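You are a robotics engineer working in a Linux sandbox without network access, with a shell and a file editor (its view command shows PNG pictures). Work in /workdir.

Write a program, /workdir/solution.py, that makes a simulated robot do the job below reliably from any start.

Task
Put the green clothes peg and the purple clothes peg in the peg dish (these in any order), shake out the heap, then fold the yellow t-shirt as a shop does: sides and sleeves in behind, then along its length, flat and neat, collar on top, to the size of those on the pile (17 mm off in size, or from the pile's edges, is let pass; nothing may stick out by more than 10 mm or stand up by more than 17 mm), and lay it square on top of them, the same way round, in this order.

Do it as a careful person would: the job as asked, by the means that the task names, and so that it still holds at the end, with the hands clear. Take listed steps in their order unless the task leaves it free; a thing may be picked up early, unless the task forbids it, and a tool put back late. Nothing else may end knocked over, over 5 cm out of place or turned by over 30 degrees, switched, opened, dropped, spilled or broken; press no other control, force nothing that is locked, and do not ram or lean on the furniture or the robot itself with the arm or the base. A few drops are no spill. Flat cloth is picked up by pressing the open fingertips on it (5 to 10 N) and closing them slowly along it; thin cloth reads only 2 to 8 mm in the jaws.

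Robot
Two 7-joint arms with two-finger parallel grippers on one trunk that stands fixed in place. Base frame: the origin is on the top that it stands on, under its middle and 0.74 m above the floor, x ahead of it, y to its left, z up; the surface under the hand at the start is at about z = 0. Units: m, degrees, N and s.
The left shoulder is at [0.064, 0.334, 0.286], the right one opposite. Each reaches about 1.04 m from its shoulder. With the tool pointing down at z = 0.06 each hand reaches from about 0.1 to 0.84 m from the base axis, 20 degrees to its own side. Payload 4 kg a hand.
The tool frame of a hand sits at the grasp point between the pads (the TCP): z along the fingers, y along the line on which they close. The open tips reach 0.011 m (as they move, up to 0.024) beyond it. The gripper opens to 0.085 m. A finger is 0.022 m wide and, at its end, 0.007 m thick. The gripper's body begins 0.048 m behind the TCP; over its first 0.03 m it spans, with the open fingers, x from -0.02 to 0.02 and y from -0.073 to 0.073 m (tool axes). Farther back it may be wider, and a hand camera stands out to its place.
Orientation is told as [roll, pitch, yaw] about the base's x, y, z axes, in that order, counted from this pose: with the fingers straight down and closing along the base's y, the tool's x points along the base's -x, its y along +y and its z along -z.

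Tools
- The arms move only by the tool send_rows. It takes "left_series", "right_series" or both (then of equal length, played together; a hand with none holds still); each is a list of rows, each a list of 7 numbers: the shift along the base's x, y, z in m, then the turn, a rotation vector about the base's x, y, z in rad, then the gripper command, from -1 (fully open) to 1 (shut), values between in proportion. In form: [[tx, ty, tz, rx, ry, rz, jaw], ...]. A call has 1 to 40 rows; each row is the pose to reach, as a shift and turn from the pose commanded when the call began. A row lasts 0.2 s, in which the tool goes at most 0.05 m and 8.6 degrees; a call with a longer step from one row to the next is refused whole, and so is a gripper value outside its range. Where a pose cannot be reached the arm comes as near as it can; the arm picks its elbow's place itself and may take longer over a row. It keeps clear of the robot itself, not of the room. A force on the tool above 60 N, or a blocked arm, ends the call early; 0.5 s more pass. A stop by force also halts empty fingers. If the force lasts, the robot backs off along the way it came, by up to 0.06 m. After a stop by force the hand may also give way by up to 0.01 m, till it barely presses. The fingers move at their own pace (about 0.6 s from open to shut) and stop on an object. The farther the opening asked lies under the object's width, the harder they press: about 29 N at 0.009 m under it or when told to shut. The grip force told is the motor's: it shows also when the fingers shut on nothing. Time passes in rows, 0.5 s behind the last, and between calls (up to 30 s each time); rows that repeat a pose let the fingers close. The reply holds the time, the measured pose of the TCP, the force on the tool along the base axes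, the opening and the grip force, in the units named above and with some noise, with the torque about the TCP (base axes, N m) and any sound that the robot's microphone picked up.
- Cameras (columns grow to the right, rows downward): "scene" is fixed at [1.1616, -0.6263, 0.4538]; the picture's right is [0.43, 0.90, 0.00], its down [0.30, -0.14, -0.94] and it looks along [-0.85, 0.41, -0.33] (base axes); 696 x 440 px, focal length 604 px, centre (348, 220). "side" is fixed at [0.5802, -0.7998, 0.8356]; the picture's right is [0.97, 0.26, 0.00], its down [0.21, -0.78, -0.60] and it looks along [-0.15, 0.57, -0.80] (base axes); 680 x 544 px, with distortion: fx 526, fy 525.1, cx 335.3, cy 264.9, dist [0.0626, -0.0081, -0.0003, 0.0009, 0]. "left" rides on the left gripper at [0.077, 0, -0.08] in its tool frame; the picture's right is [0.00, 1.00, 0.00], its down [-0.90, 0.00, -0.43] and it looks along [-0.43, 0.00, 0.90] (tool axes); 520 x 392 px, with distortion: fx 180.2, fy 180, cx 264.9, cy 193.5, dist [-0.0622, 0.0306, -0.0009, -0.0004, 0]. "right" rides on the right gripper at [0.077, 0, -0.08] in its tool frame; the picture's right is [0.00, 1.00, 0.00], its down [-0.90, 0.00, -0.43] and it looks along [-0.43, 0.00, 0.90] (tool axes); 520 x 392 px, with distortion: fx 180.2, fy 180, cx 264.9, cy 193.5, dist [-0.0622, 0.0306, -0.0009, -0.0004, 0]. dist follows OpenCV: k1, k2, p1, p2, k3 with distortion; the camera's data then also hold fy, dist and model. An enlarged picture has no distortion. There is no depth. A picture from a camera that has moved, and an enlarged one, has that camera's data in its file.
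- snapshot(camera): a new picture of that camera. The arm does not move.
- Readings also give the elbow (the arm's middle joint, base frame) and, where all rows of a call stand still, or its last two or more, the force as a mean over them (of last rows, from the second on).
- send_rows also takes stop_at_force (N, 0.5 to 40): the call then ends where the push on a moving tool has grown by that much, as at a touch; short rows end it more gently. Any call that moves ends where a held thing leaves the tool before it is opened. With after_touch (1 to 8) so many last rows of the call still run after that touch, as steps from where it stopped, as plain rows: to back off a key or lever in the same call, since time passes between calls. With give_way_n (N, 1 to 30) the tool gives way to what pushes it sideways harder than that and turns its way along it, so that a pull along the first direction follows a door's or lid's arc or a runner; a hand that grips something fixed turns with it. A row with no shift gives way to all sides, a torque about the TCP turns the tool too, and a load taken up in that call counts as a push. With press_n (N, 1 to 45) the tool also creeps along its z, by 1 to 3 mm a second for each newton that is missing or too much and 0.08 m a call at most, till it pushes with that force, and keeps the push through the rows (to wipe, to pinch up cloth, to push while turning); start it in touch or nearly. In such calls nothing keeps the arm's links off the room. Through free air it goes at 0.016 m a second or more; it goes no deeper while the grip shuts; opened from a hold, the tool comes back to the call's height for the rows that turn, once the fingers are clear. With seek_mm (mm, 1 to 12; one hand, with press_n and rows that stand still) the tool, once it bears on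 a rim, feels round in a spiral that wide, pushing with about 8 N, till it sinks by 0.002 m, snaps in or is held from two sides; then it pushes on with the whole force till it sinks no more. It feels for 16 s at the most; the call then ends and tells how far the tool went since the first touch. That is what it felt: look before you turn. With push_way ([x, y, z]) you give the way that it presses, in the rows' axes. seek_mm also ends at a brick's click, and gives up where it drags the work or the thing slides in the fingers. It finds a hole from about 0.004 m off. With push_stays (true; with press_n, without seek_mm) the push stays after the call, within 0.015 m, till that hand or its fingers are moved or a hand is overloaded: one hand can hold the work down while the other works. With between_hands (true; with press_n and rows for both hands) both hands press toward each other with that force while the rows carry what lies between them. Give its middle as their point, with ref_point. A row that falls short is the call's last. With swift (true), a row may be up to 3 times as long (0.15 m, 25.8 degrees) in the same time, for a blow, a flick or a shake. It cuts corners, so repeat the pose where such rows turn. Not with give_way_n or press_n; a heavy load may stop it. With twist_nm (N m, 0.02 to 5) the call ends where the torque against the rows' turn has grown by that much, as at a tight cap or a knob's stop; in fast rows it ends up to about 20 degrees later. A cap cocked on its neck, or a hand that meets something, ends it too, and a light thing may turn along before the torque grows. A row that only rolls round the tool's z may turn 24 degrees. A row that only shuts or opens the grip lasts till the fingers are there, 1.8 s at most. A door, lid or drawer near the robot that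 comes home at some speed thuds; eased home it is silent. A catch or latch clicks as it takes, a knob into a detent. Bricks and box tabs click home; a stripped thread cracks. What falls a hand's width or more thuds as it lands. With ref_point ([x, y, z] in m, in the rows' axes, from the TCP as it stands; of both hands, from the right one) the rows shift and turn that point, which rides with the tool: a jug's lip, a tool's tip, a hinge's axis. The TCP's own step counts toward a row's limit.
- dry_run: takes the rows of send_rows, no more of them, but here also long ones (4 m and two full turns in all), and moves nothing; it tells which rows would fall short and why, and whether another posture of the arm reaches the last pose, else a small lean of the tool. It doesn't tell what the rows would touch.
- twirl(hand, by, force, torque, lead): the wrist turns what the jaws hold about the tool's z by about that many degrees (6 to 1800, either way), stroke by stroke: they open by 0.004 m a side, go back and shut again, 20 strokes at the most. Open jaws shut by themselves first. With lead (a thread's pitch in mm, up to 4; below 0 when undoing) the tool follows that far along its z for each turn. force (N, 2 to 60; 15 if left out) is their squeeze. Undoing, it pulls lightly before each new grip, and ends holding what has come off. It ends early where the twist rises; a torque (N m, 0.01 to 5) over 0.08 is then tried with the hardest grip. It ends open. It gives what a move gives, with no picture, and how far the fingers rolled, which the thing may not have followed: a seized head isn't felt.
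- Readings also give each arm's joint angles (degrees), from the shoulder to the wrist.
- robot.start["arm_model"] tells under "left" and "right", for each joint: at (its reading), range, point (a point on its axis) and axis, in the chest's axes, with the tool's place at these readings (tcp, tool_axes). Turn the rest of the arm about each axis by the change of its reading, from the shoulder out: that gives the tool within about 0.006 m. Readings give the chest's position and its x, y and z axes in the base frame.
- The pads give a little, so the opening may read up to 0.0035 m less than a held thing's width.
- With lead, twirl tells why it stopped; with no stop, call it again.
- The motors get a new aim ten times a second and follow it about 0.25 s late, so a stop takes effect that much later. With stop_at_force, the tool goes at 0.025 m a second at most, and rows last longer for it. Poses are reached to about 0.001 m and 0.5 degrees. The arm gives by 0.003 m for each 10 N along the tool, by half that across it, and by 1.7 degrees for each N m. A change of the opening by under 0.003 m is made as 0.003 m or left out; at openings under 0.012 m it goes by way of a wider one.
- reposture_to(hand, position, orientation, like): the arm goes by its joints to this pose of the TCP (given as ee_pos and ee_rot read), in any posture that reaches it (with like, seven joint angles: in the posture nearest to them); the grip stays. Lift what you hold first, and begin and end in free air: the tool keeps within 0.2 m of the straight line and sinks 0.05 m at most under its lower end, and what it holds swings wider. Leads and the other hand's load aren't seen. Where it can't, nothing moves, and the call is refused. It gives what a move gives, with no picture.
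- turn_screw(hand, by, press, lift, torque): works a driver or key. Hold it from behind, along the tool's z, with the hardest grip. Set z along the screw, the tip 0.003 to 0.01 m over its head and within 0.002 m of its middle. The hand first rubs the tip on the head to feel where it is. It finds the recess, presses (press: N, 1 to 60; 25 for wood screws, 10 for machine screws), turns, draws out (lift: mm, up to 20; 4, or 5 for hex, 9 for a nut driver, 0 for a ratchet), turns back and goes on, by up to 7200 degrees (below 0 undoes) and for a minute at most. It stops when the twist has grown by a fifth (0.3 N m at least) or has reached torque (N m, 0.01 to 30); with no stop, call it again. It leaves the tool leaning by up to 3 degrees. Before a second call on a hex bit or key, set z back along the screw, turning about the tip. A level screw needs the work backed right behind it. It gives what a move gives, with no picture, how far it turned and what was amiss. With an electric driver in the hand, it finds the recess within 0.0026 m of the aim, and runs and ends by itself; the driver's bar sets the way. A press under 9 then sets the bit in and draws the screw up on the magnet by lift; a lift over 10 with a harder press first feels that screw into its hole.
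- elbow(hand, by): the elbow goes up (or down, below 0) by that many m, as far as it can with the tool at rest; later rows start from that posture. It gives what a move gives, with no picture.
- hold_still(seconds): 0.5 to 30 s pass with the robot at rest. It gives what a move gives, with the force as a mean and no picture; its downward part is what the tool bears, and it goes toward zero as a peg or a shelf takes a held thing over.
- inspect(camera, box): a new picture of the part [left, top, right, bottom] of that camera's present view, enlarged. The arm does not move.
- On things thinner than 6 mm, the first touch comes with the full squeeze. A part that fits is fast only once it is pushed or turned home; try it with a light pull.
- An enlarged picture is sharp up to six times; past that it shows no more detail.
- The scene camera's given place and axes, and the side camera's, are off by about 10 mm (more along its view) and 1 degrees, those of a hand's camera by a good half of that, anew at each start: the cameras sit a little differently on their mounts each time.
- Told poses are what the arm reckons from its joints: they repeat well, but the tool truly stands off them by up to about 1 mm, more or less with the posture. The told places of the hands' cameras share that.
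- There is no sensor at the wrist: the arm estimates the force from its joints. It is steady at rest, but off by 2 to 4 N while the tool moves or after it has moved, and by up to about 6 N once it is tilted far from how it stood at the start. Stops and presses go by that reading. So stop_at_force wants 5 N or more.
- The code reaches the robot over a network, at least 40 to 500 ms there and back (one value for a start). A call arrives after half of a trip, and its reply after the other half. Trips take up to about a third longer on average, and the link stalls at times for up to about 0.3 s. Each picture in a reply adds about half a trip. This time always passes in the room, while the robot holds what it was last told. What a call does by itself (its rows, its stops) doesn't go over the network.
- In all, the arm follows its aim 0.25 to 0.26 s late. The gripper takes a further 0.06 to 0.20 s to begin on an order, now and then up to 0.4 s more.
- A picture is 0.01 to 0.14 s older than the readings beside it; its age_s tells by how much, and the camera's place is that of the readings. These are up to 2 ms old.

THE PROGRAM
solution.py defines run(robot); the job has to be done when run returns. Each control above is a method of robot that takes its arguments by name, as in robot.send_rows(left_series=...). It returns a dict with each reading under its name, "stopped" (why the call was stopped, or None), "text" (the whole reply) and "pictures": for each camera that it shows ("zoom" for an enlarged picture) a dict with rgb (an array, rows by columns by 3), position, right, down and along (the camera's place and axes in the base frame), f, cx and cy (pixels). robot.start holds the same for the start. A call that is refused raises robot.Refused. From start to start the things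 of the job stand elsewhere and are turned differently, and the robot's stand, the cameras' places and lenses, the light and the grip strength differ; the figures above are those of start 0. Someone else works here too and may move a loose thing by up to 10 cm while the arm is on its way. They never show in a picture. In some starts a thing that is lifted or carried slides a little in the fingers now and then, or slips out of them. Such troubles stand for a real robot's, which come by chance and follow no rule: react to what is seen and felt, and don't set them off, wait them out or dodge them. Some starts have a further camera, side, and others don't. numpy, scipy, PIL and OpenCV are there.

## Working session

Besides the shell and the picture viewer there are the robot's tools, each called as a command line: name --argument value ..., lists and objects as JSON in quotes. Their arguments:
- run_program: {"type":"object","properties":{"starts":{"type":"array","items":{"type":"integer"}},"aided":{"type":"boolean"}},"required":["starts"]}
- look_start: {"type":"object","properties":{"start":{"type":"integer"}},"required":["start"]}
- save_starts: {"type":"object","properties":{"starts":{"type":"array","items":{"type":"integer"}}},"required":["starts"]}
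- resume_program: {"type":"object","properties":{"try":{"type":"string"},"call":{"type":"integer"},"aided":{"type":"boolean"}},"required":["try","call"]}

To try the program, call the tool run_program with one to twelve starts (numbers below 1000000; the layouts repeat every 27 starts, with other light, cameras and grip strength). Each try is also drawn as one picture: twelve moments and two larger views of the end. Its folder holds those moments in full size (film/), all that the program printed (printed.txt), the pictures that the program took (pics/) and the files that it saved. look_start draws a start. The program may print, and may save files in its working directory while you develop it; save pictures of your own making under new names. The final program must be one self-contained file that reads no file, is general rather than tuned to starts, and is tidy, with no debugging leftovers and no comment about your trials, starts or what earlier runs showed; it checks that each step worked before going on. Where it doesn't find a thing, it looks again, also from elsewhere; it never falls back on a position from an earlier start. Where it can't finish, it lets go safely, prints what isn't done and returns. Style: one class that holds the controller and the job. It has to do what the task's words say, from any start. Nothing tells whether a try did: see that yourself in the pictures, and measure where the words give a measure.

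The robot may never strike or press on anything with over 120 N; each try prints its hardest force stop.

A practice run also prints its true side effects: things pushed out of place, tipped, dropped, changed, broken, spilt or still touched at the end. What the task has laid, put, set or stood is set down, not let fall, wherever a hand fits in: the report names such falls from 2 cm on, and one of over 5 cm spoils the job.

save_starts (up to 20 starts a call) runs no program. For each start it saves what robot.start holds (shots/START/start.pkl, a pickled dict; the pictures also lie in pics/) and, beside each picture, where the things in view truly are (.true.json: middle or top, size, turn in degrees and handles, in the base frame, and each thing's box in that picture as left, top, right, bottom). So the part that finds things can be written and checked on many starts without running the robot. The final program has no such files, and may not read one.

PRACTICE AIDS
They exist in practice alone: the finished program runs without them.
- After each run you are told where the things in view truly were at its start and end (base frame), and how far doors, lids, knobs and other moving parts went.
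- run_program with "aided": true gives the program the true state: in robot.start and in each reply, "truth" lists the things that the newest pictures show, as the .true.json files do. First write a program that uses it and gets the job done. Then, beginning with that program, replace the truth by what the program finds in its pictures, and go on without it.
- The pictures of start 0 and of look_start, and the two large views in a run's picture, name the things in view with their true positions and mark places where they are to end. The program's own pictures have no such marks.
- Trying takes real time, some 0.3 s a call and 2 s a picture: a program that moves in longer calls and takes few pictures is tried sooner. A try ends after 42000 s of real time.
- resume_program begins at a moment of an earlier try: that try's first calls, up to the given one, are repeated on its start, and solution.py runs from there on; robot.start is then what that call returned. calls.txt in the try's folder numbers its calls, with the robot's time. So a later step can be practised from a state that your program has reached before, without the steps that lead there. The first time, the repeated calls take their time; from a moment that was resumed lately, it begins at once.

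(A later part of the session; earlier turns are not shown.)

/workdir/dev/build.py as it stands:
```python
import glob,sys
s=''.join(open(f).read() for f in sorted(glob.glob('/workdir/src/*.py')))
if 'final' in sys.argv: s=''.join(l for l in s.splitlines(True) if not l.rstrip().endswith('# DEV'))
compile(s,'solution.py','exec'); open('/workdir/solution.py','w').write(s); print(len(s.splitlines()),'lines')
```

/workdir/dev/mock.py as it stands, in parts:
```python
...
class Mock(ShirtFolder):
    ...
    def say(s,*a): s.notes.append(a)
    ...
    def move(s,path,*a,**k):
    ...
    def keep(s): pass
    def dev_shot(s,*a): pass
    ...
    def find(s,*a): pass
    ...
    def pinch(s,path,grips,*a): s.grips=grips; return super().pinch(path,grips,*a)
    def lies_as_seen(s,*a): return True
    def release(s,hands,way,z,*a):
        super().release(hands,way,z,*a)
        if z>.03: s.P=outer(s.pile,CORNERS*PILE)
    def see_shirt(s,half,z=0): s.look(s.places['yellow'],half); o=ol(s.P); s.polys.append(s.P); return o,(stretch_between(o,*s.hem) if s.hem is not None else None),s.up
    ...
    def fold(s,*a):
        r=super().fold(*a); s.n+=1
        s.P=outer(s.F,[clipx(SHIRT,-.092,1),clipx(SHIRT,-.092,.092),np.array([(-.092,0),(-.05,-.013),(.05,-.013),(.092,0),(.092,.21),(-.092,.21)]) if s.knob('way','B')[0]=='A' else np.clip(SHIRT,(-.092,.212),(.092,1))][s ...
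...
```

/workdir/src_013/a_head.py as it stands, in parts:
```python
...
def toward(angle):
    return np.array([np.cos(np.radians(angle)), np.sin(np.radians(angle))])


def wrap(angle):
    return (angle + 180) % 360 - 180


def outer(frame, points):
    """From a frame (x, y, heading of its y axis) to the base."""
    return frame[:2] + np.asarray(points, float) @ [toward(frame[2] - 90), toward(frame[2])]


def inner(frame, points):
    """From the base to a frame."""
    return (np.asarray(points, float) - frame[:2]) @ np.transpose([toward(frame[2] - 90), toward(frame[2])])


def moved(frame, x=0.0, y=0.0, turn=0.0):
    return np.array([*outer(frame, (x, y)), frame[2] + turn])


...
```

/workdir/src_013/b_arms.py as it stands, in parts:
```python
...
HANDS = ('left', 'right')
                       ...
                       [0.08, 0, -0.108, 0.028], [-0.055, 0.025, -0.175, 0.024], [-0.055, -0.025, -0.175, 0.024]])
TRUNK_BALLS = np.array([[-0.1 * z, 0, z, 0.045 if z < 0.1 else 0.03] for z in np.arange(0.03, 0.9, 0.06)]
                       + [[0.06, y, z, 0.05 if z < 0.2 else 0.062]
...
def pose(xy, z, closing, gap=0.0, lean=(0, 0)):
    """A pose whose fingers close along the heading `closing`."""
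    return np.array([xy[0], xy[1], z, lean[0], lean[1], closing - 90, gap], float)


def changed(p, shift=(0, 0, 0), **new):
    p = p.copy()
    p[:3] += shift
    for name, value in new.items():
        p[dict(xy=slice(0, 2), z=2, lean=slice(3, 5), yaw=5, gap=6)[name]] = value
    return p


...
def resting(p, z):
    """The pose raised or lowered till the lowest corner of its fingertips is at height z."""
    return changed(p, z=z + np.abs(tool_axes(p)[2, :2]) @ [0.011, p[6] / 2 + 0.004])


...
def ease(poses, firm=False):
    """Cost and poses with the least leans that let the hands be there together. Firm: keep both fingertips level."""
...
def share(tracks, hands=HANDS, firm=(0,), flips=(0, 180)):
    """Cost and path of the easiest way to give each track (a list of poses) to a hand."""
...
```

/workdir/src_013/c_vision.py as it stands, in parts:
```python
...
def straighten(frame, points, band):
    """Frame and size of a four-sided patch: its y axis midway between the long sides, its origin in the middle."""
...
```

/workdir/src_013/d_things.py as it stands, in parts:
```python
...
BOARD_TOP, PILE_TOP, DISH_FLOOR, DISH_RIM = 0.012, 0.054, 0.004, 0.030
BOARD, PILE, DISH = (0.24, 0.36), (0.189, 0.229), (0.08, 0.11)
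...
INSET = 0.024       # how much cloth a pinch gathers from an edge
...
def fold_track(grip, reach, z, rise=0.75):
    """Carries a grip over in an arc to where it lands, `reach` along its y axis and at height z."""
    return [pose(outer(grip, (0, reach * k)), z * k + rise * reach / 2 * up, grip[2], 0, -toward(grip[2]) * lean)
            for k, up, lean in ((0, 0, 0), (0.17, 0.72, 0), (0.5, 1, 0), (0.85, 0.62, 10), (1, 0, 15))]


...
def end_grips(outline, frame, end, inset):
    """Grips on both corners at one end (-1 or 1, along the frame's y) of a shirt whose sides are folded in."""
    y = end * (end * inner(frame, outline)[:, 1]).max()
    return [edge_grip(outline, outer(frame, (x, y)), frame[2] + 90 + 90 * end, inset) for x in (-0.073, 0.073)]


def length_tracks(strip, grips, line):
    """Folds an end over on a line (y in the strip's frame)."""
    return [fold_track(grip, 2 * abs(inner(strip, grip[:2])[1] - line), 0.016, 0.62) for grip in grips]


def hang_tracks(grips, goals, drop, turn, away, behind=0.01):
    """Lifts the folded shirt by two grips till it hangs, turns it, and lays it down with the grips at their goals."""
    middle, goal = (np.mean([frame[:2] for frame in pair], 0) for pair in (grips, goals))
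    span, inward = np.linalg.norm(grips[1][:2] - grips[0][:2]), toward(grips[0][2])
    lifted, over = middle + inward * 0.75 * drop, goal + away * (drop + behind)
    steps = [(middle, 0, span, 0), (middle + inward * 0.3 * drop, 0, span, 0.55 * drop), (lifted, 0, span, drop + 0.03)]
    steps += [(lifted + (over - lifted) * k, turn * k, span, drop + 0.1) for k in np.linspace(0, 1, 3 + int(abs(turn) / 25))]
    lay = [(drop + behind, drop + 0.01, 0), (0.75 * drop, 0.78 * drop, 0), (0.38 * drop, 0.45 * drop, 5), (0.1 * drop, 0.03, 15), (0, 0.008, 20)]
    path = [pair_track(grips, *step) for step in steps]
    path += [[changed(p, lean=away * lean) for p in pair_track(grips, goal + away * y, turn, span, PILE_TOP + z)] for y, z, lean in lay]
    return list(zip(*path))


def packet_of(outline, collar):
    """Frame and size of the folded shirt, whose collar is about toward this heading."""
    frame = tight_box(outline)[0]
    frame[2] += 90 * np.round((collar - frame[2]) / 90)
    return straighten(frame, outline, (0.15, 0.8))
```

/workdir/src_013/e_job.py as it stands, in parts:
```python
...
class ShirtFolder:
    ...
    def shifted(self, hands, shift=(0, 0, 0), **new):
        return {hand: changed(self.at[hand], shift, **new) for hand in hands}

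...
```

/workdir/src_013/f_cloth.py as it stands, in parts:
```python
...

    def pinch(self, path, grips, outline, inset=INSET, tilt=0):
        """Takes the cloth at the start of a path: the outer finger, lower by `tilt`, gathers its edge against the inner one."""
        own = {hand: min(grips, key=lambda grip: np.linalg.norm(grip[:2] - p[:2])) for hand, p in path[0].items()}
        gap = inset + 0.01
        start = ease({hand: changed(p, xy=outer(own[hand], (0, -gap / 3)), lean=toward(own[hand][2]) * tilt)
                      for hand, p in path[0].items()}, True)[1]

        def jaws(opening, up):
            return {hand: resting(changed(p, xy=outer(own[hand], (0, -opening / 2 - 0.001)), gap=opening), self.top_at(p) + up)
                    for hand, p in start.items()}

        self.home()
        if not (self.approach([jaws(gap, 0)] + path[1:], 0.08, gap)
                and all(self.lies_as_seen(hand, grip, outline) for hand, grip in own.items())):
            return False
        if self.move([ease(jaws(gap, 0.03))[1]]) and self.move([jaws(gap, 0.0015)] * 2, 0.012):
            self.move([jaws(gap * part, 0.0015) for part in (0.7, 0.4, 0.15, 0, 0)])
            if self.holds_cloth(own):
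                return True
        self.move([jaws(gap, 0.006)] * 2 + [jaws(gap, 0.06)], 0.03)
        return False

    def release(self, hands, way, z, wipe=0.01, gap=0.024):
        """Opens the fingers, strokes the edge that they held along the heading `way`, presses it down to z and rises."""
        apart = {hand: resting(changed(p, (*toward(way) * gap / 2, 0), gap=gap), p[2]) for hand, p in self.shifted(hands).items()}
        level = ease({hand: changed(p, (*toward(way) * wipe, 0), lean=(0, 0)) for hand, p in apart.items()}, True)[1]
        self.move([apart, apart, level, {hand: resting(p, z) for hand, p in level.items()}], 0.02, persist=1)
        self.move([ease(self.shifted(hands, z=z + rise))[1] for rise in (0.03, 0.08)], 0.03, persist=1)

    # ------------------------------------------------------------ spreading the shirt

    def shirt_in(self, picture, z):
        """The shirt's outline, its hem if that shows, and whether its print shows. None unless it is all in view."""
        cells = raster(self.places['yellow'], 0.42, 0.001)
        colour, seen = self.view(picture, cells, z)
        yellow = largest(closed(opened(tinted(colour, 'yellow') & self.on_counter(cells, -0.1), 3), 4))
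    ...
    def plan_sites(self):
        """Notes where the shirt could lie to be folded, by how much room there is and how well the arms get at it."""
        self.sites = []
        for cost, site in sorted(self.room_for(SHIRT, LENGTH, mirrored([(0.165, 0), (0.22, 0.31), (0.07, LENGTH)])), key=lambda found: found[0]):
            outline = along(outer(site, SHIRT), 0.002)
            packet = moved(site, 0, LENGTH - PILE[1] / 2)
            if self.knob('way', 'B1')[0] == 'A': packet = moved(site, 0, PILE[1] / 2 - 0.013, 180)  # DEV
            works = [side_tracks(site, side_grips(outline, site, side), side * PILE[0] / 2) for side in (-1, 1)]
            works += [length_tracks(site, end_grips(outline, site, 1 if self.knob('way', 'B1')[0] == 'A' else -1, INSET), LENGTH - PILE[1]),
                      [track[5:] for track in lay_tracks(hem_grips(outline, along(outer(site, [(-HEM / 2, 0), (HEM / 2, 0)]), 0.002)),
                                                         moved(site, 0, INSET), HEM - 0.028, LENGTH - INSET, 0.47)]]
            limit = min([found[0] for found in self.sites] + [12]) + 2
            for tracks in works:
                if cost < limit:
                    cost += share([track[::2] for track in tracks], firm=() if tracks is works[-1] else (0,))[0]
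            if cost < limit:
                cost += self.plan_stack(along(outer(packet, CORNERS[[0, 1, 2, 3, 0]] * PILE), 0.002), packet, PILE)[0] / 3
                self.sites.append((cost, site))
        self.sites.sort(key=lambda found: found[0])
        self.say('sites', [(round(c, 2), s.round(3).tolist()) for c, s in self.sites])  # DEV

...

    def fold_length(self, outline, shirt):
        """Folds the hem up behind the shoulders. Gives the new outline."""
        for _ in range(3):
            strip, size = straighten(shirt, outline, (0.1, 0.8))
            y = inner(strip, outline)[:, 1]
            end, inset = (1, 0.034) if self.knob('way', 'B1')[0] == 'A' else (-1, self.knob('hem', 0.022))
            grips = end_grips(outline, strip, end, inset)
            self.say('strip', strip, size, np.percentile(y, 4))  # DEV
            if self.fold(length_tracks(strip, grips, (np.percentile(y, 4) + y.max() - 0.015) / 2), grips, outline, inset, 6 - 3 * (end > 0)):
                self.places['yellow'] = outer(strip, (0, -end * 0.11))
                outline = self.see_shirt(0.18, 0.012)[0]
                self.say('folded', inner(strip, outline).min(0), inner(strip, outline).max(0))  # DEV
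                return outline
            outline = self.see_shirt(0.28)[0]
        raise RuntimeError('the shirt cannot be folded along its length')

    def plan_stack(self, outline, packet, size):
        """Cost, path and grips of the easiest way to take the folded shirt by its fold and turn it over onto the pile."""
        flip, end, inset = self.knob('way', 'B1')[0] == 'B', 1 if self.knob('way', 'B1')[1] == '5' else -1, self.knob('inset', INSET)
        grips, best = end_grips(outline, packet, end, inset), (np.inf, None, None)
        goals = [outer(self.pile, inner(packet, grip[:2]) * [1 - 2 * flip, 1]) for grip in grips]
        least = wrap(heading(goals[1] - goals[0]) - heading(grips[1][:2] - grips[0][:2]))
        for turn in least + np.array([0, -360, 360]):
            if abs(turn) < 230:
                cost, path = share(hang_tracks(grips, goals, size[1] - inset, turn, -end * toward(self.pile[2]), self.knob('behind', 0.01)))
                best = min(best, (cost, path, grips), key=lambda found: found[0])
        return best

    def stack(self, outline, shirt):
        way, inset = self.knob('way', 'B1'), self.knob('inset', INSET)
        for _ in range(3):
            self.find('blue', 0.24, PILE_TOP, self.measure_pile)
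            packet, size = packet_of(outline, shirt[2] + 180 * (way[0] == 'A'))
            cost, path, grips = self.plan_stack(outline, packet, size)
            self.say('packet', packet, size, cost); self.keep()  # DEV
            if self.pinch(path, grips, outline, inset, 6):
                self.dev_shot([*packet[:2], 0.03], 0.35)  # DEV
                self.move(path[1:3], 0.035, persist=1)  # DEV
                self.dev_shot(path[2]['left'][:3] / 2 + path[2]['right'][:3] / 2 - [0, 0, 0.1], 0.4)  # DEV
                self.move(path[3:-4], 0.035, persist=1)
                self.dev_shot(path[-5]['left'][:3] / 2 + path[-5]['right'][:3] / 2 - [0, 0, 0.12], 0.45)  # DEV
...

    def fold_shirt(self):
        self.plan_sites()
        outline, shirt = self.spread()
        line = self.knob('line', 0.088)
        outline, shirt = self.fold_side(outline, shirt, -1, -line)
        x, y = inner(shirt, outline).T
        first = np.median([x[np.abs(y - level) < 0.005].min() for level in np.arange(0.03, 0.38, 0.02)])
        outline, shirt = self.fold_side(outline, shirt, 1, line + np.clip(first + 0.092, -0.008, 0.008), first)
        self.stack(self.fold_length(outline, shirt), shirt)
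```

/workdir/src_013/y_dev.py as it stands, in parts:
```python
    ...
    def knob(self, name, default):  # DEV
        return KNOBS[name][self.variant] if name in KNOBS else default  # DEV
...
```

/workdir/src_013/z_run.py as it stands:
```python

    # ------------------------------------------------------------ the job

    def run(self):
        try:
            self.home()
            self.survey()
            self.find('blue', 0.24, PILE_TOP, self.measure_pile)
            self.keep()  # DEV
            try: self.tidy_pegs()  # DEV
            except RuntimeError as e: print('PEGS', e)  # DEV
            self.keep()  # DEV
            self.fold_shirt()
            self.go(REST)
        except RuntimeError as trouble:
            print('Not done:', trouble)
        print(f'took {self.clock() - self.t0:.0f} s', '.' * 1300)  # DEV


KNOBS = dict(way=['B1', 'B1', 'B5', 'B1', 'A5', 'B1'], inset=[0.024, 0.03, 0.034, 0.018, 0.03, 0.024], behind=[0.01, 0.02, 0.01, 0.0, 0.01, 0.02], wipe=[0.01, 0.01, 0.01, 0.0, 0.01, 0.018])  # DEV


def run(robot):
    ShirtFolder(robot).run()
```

View /workdir/view/cat.png

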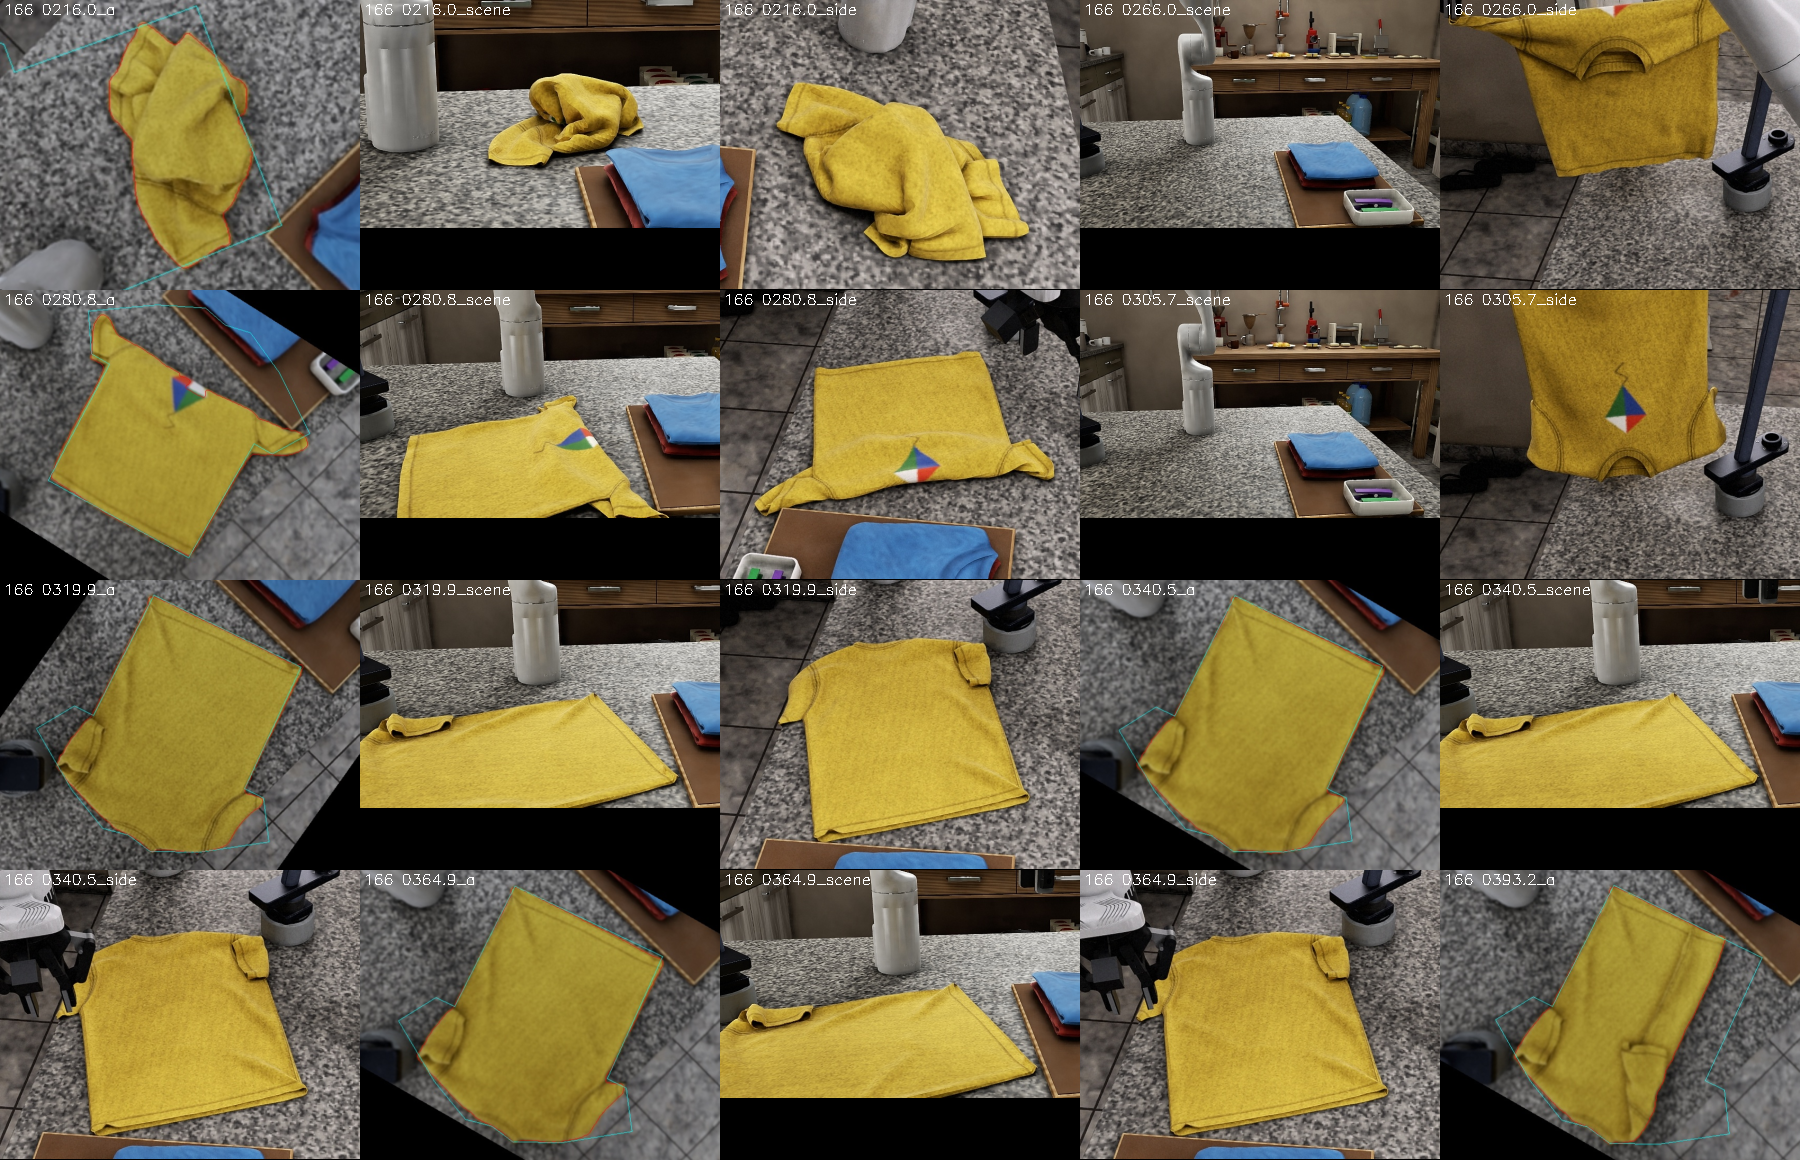

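```bash
cd /workdir && python3 - <<'E'
import re
p='src/d_things.py'; s=open(p).read()
a=s.index('def hang_tracks'); b=s.index('def packet_of')
s=s[:a]+'''def corner_grips(outline, packet, slant, inset, back=0.03, side_in=0.0):
    """Grips, slanting inward, on the corners where the folded shirt's hem and shoulders lie on each other."""
    x, y = inner(packet, outline).T
    across, lengthwise = inset * toward(90 - slant)
    level = y.max() - back - lengthwise
    return [moved(packet, side * ((side * x[np.abs(y - level) < 0.01]).max() - max(across, side_in)), level, 180 - side * slant) for side in (-1, 1)]


def hang_tracks(grips, packet, pile, length, turn, sag=25, flat=25):
    """Lifts the folded shirt by two grips till it hangs, turns it, and tips it over onto the pile, fold first."""
    level = inner(packet, grips[0][:2])[1]
    drop = length / 2 + level
    start, end = moved(packet, 0, level), np.array([*outer(pile, (0, level)), packet[2] + turn])
    lifted, over = moved(start, 0, -0.75 * drop), moved(end, 0, drop)
    steps = [(moved(start, 0, 0.01), 0, 0, 0), (moved(start, 0, -0.25 * drop), 0.55 * drop, 45, 0), (lifted, drop + 0.03, 90, 0)]
    steps += [(lifted + (over - lifted) * k, drop + 0.1, 90, 0) for k in np.linspace(0.2, 1, 2 + int(abs(turn) / 25))]
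    steps += [(moved(end, 0, y * drop), PILE_TOP + 0.008 + z * drop, tip, lean * flat) for y, z, tip, lean in
              ((1, 1.02, 90, 0), (0.72, 0.9, 110, 0.2), (0.4, 0.68, 135, 0.5), (0.15, 0.36, 160, 0.8), (0.03, 0.12, 175, 1), (0, 0, 180, 1))]
    tracks = []
    for grip in grips:
        x, slant = inner(packet, grip[:2])[0], wrap(grip[2] - packet[2] - 180)
        tracks.append([pose(outer(frame, (x, 0)), z, frame[2] + 180 + slant * toward(tip)[0], 0,
                            toward(frame[2] + 90) * np.sign(x) * sag * toward(tip)[1] + toward(frame[2] - slant) * lean)
                       for frame, z, tip, lean in steps])
    return tracks


'''+s[b:]
s=s.replace("for k, up, lean in ((0, 0, 0), (0.17,","for k, up, lean in ((-0.02 / reach, 0, 0), (0.17,")
s=s.replace("z * k + rise * reach / 2 * up","z * max(k, 0) + rise * reach / 2 * up")
open(p,'w').write(s)

p='src/b_arms.py'; s=open(p).read()
s=s.replace("0.045 if z < 0.1 else 0.03]","0.055 if z < 0.1 else 0.03]")
open(p,'w').write(s)

p='src/f_cloth.py'; s=open(p).read()
a=s.index('    def release'); b=s.index('    # ------------------------------------------------------------ spreading')
s=s[:a]+'''    def release(self, hands, way, z, wipe=0.01, gap=0.024):
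        """Opens the fingers, strokes the edge that they held toward the heading `way`, presses it down to z and rises."""
        apart, level = {}, {}
        for hand in hands:
            p = self.at[hand]
            out = np.r_[toward(way + wrap(2 * (p[5] + 90 - way)) / 2), 0]
            apart[hand] = resting(changed(p, out * gap / 2, gap=gap), p[2])
            level[hand] = changed(apart[hand], out * wipe, lean=(0, 0))
        level = ease(level, True)[1]
        self.move([apart, apart, level, {hand: resting(p, z) for hand, p in level.items()}], 0.02, persist=1)
        self.move([ease(self.shifted(hands, z=z + rise))[1] for rise in (0.03, 0.08)], 0.03, persist=1)

'''+s[b:]
s=s.replace("def pinch(self, path, grips, outline, inset=INSET, tilt=0):","def pinch(self, path, grips, outline, inset=INSET, tilt=0, z=0.0015):")
s=s.replace("self.move([jaws(gap, 0.0015)] * 2, 0.012)","self.move([jaws(gap, z)] * 2, 0.012)").replace("jaws(gap * part, 0.0015)","jaws(gap * part, z)")
s=s.replace("""            if self.knob('way', 'B1')[0] == 'A': packet = moved(site, 0, PILE[1] / 2 - 0.013, 180)  # DEV
""","")
s=s.replace("end_grips(outline, site, 1 if self.knob('way', 'B1')[0] == 'A' else -1, INSET)","end_grips(outline, site, -1, INSET)")
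a=s.index('    def fold_length'); b=s.index('    def fold_shirt')
s=s[:a]+'''    def fold_length(self, outline, shirt):
        """Folds the hem up behind the shoulders. Gives the new outline."""
        for _ in range(3):
            strip, size = straighten(shirt, outline, (0.1, 0.8))
            y = inner(strip, outline)[:, 1]
            grips = end_grips(outline, strip, -1, 0.022)
            self.say('strip', strip, size, np.percentile(y, 4))  # DEV
            if self.fold(length_tracks(strip, grips, (np.percentile(y, 4) + y.max() - self.knob('short', 0.015)) / 2), grips, outline, 0.022, 6):
                self.places['yellow'] = outer(strip, (0, 0.11))
                outline = self.see_shirt(0.18, 0.012)[0]
                self.say('folded', inner(strip, outline).min(0), inner(strip, outline).max(0))  # DEV
                return outline
            outline = self.see_shirt(0.28)[0]
        raise RuntimeError('the shirt cannot be folded along its length')

    def plan_stack(self, outline, packet, size):
        """Cost, path and grips of the easiest way to take the folded shirt and turn it over onto the pile."""
        pile, best = self.pile, (np.inf, None, None)
        if self.knob('end', 1) < 0: packet, pile = moved(packet, turn=180), moved(pile, turn=180)  # DEV
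        grips = corner_grips(outline, packet, self.knob('slant', 45), self.knob('inset', 0.034), self.knob('back', 0.03), self.knob('side_in', 0))
        for turn in wrap(pile[2] + 180 - packet[2]) + np.array([0, -360, 360]):
            if abs(turn) < 230:
                cost, path = share(hang_tracks(grips, packet, pile, size[1], turn, self.knob('sag', 25), self.knob('flat', 25)))
                best = min(best, (cost, path, grips), key=lambda found: found[0])
        return best

    def stack(self, outline, shirt):
        for _ in range(3):
            self.find('blue', 0.24, PILE_TOP, self.measure_pile)
            packet, size = packet_of(outline, shirt[2])
            cost, path, grips = self.plan_stack(outline, packet, size)
            self.say('packet', packet, size, cost); self.keep()  # DEV
            if self.pinch(path, grips, outline, self.knob('inset', 0.034) + self.knob('more', 0.003), 10, 0.0):
                self.dev_shot([*packet[:2], 0.03], 0.35)  # DEV
                self.move(path[1:3], 0.035, persist=1)  # DEV
                self.dev_shot(path[2]['left'][:3] / 2 + path[2]['right'][:3] / 2 - [0, 0, 0.1], 0.4)  # DEV
                self.move(path[3:-5], 0.035, persist=1)
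                self.dev_shot(path[-6]['left'][:3] / 2 + path[-6]['right'][:3] / 2 - [0, 0, 0.12], 0.45)  # DEV
                self.move(path[-5:-3], 0.03, persist=1)  # DEV
                self.dev_shot([*self.pile[:2], 0.09], 0.4)  # DEV
                self.move(path[-3:], 0.03, persist=1)
                self.dev_shot([*self.pile[:2], 0.06], 0.35)  # DEV
                self.release(HANDS, self.pile[2] + 90 - 90 * self.knob('end', 1), PILE_TOP - 0.004, self.knob('wipe2', 0.015))
                self.places['yellow'] = self.pile[:2]
                outline = self.see_shirt(0.18, PILE_TOP + 0.012)[0]
                packet, size = packet_of(outline, self.pile[2])
                self.say('placed', inner(self.pile, packet[:2]), wrap(packet[2] - self.pile[2]), size, inner(self.pile, outline).min(0), inner(self.pile, outline).max(0)); self.keep()  # DEV
                return
            outline = self.see_shirt(0.18, 0.012)[0]
        raise RuntimeError('the folded shirt cannot be taken up')

'''+s[b:]
open(p,'w').write(s)
p='src/z_run.py'; s=open(p).read()
s=re.sub(r"KNOBS = .*","KNOBS = dict(slant=[45, 30, 60, 45, 0, 0], inset=[0.034, 0.034, 0.03, 0.028, 0.026, 0.038], back=[0.03, 0.03, 0.03, 0.03, 0.028, 0], more=[0.003, 0.005, 0.003, 0.003, 0.016, 0], side_in=[0, 0, 0, 0, 0.017, 0.027], sag=[25, 20, 30, 10, 0, 0], flat=[25, 25, 25, 35, 30, 20], end=[1, 1, 1, 1, 1, -1], line=[0.087] * 5 + [0.082], short=[0.015] * 5 + [-0.012])  # DEV",s)
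open(p,'w').write(s)
p='src/f_cloth.py'; s=open(p).read()
s=s.replace("line + np.clip(first + 0.092, -0.008, 0.008)","line + np.clip(first + line + 0.002, -0.008, 0.008)")
open(p,'w').write(s)
E
python3 dev/build.py && cd dev && timeout 570 python3 mock.py 179 42 70 103 121 135 | cut -c1-400
```

```text
1311 lines
179 0 ok 73s T132 S[(1.48, -120), (2.32, -135), (3.25, -150)] | lay 1.1 A-60 | lay 2.1 A-120 | fold 0.1 | fold 0.3 | fold 0.7 | Z 1.0
42 -45 ok 81s T131 S[(0.82, -135), (1.15, 150), (1.37, -150)] | lay 1.2 A-135 | lay 1.2 A-135 | fold 0.0 | fold 0.1 | fold 0.5 | Z 0.8
103 0 ok 79s T135 S[(1.33, -120), (1.88, -150), (2.1, -135)] | lay 0.9 A-105 | draw_out!6/18 l0 r28 o0 | release!6/7 l0 r23 o0 | release!1/6 l0 r24 o0 | lay 1.9 A-120 | fold 0.1 | fold 0.2 | fold 0.6 | Z 1.3
70 -45 ok 89s T129 S[(0.8, -135), (0.97, 165), (1.28, -150)] | lay 0.3 A-135 | lay 1.2 A-135 | fold 0.0 | fold 0.1 | fold 0.5 | Z 0.8
135 -45 ok 78s T130 S[(1.05, -135), (1.13, -150), (1.17, -120)] | lay 0.8 A-135 | lay 1.4 A-135 | fold 0.0 | fold 0.0 | fold 0.5 | Z 1.6
121 0 ok 88s T135 S[(1.71, -105), (1.74, -120), (1.97, -45)] | lay 1.1 A-105 | lay 2.2 A-120 | fold 0.0 | fold 0.1 | fold 0.9 | Z 1.9 | release!5/10 l1 r1 o32
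```

```bash
cd /workdir && cp -r src src_014 && python3 dev/build.py && wc -l src/* solution.py && cat src/z_run.py
```

```text
1311 lines
    58 src/a_head.py
   185 src/b_arms.py
   186 src/c_vision.py
   203 src/d_things.py
   333 src/e_job.py
   285 src/f_cloth.py
    37 src/y_dev.py
    24 src/z_run.py
  1311 solution.py
  2622 total

    # ------------------------------------------------------------ the job

    def run(self):
        try:
            self.home()
            self.survey()
            self.find('blue', 0.24, PILE_TOP, self.measure_pile)
            self.keep()  # DEV
            try: self.tidy_pegs()  # DEV
            except RuntimeError as e: print('PEGS', e)  # DEV
            self.keep()  # DEV
            self.fold_shirt()
            self.go(REST)
        except RuntimeError as trouble:
            print('Not done:', trouble)
        print(f'took {self.clock() - self.t0:.0f} s', '.' * 1300)  # DEV


KNOBS = dict(slant=[45, 30, 60, 45, 0, 0], inset=[0.034, 0.034, 0.03, 0.028, 0.026, 0.038], back=[0.03, 0.03, 0.03, 0.03, 0.028, 0], more=[0.003, 0.005, 0.003, 0.003, 0.016, 0], side_in=[0, 0, 0, 0, 0.017, 0.027], sag=[25, 20, 30, 10, 0, 0], flat=[25, 25, 25, 35, 30, 20], end=[1, 1, 1, 1, 1, -1], line=[0.087] * 5 + [0.082], short=[0.015] * 5 + [-0.012])  # DEV


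def run(robot):
    ShirtFolder(robot).run()
```

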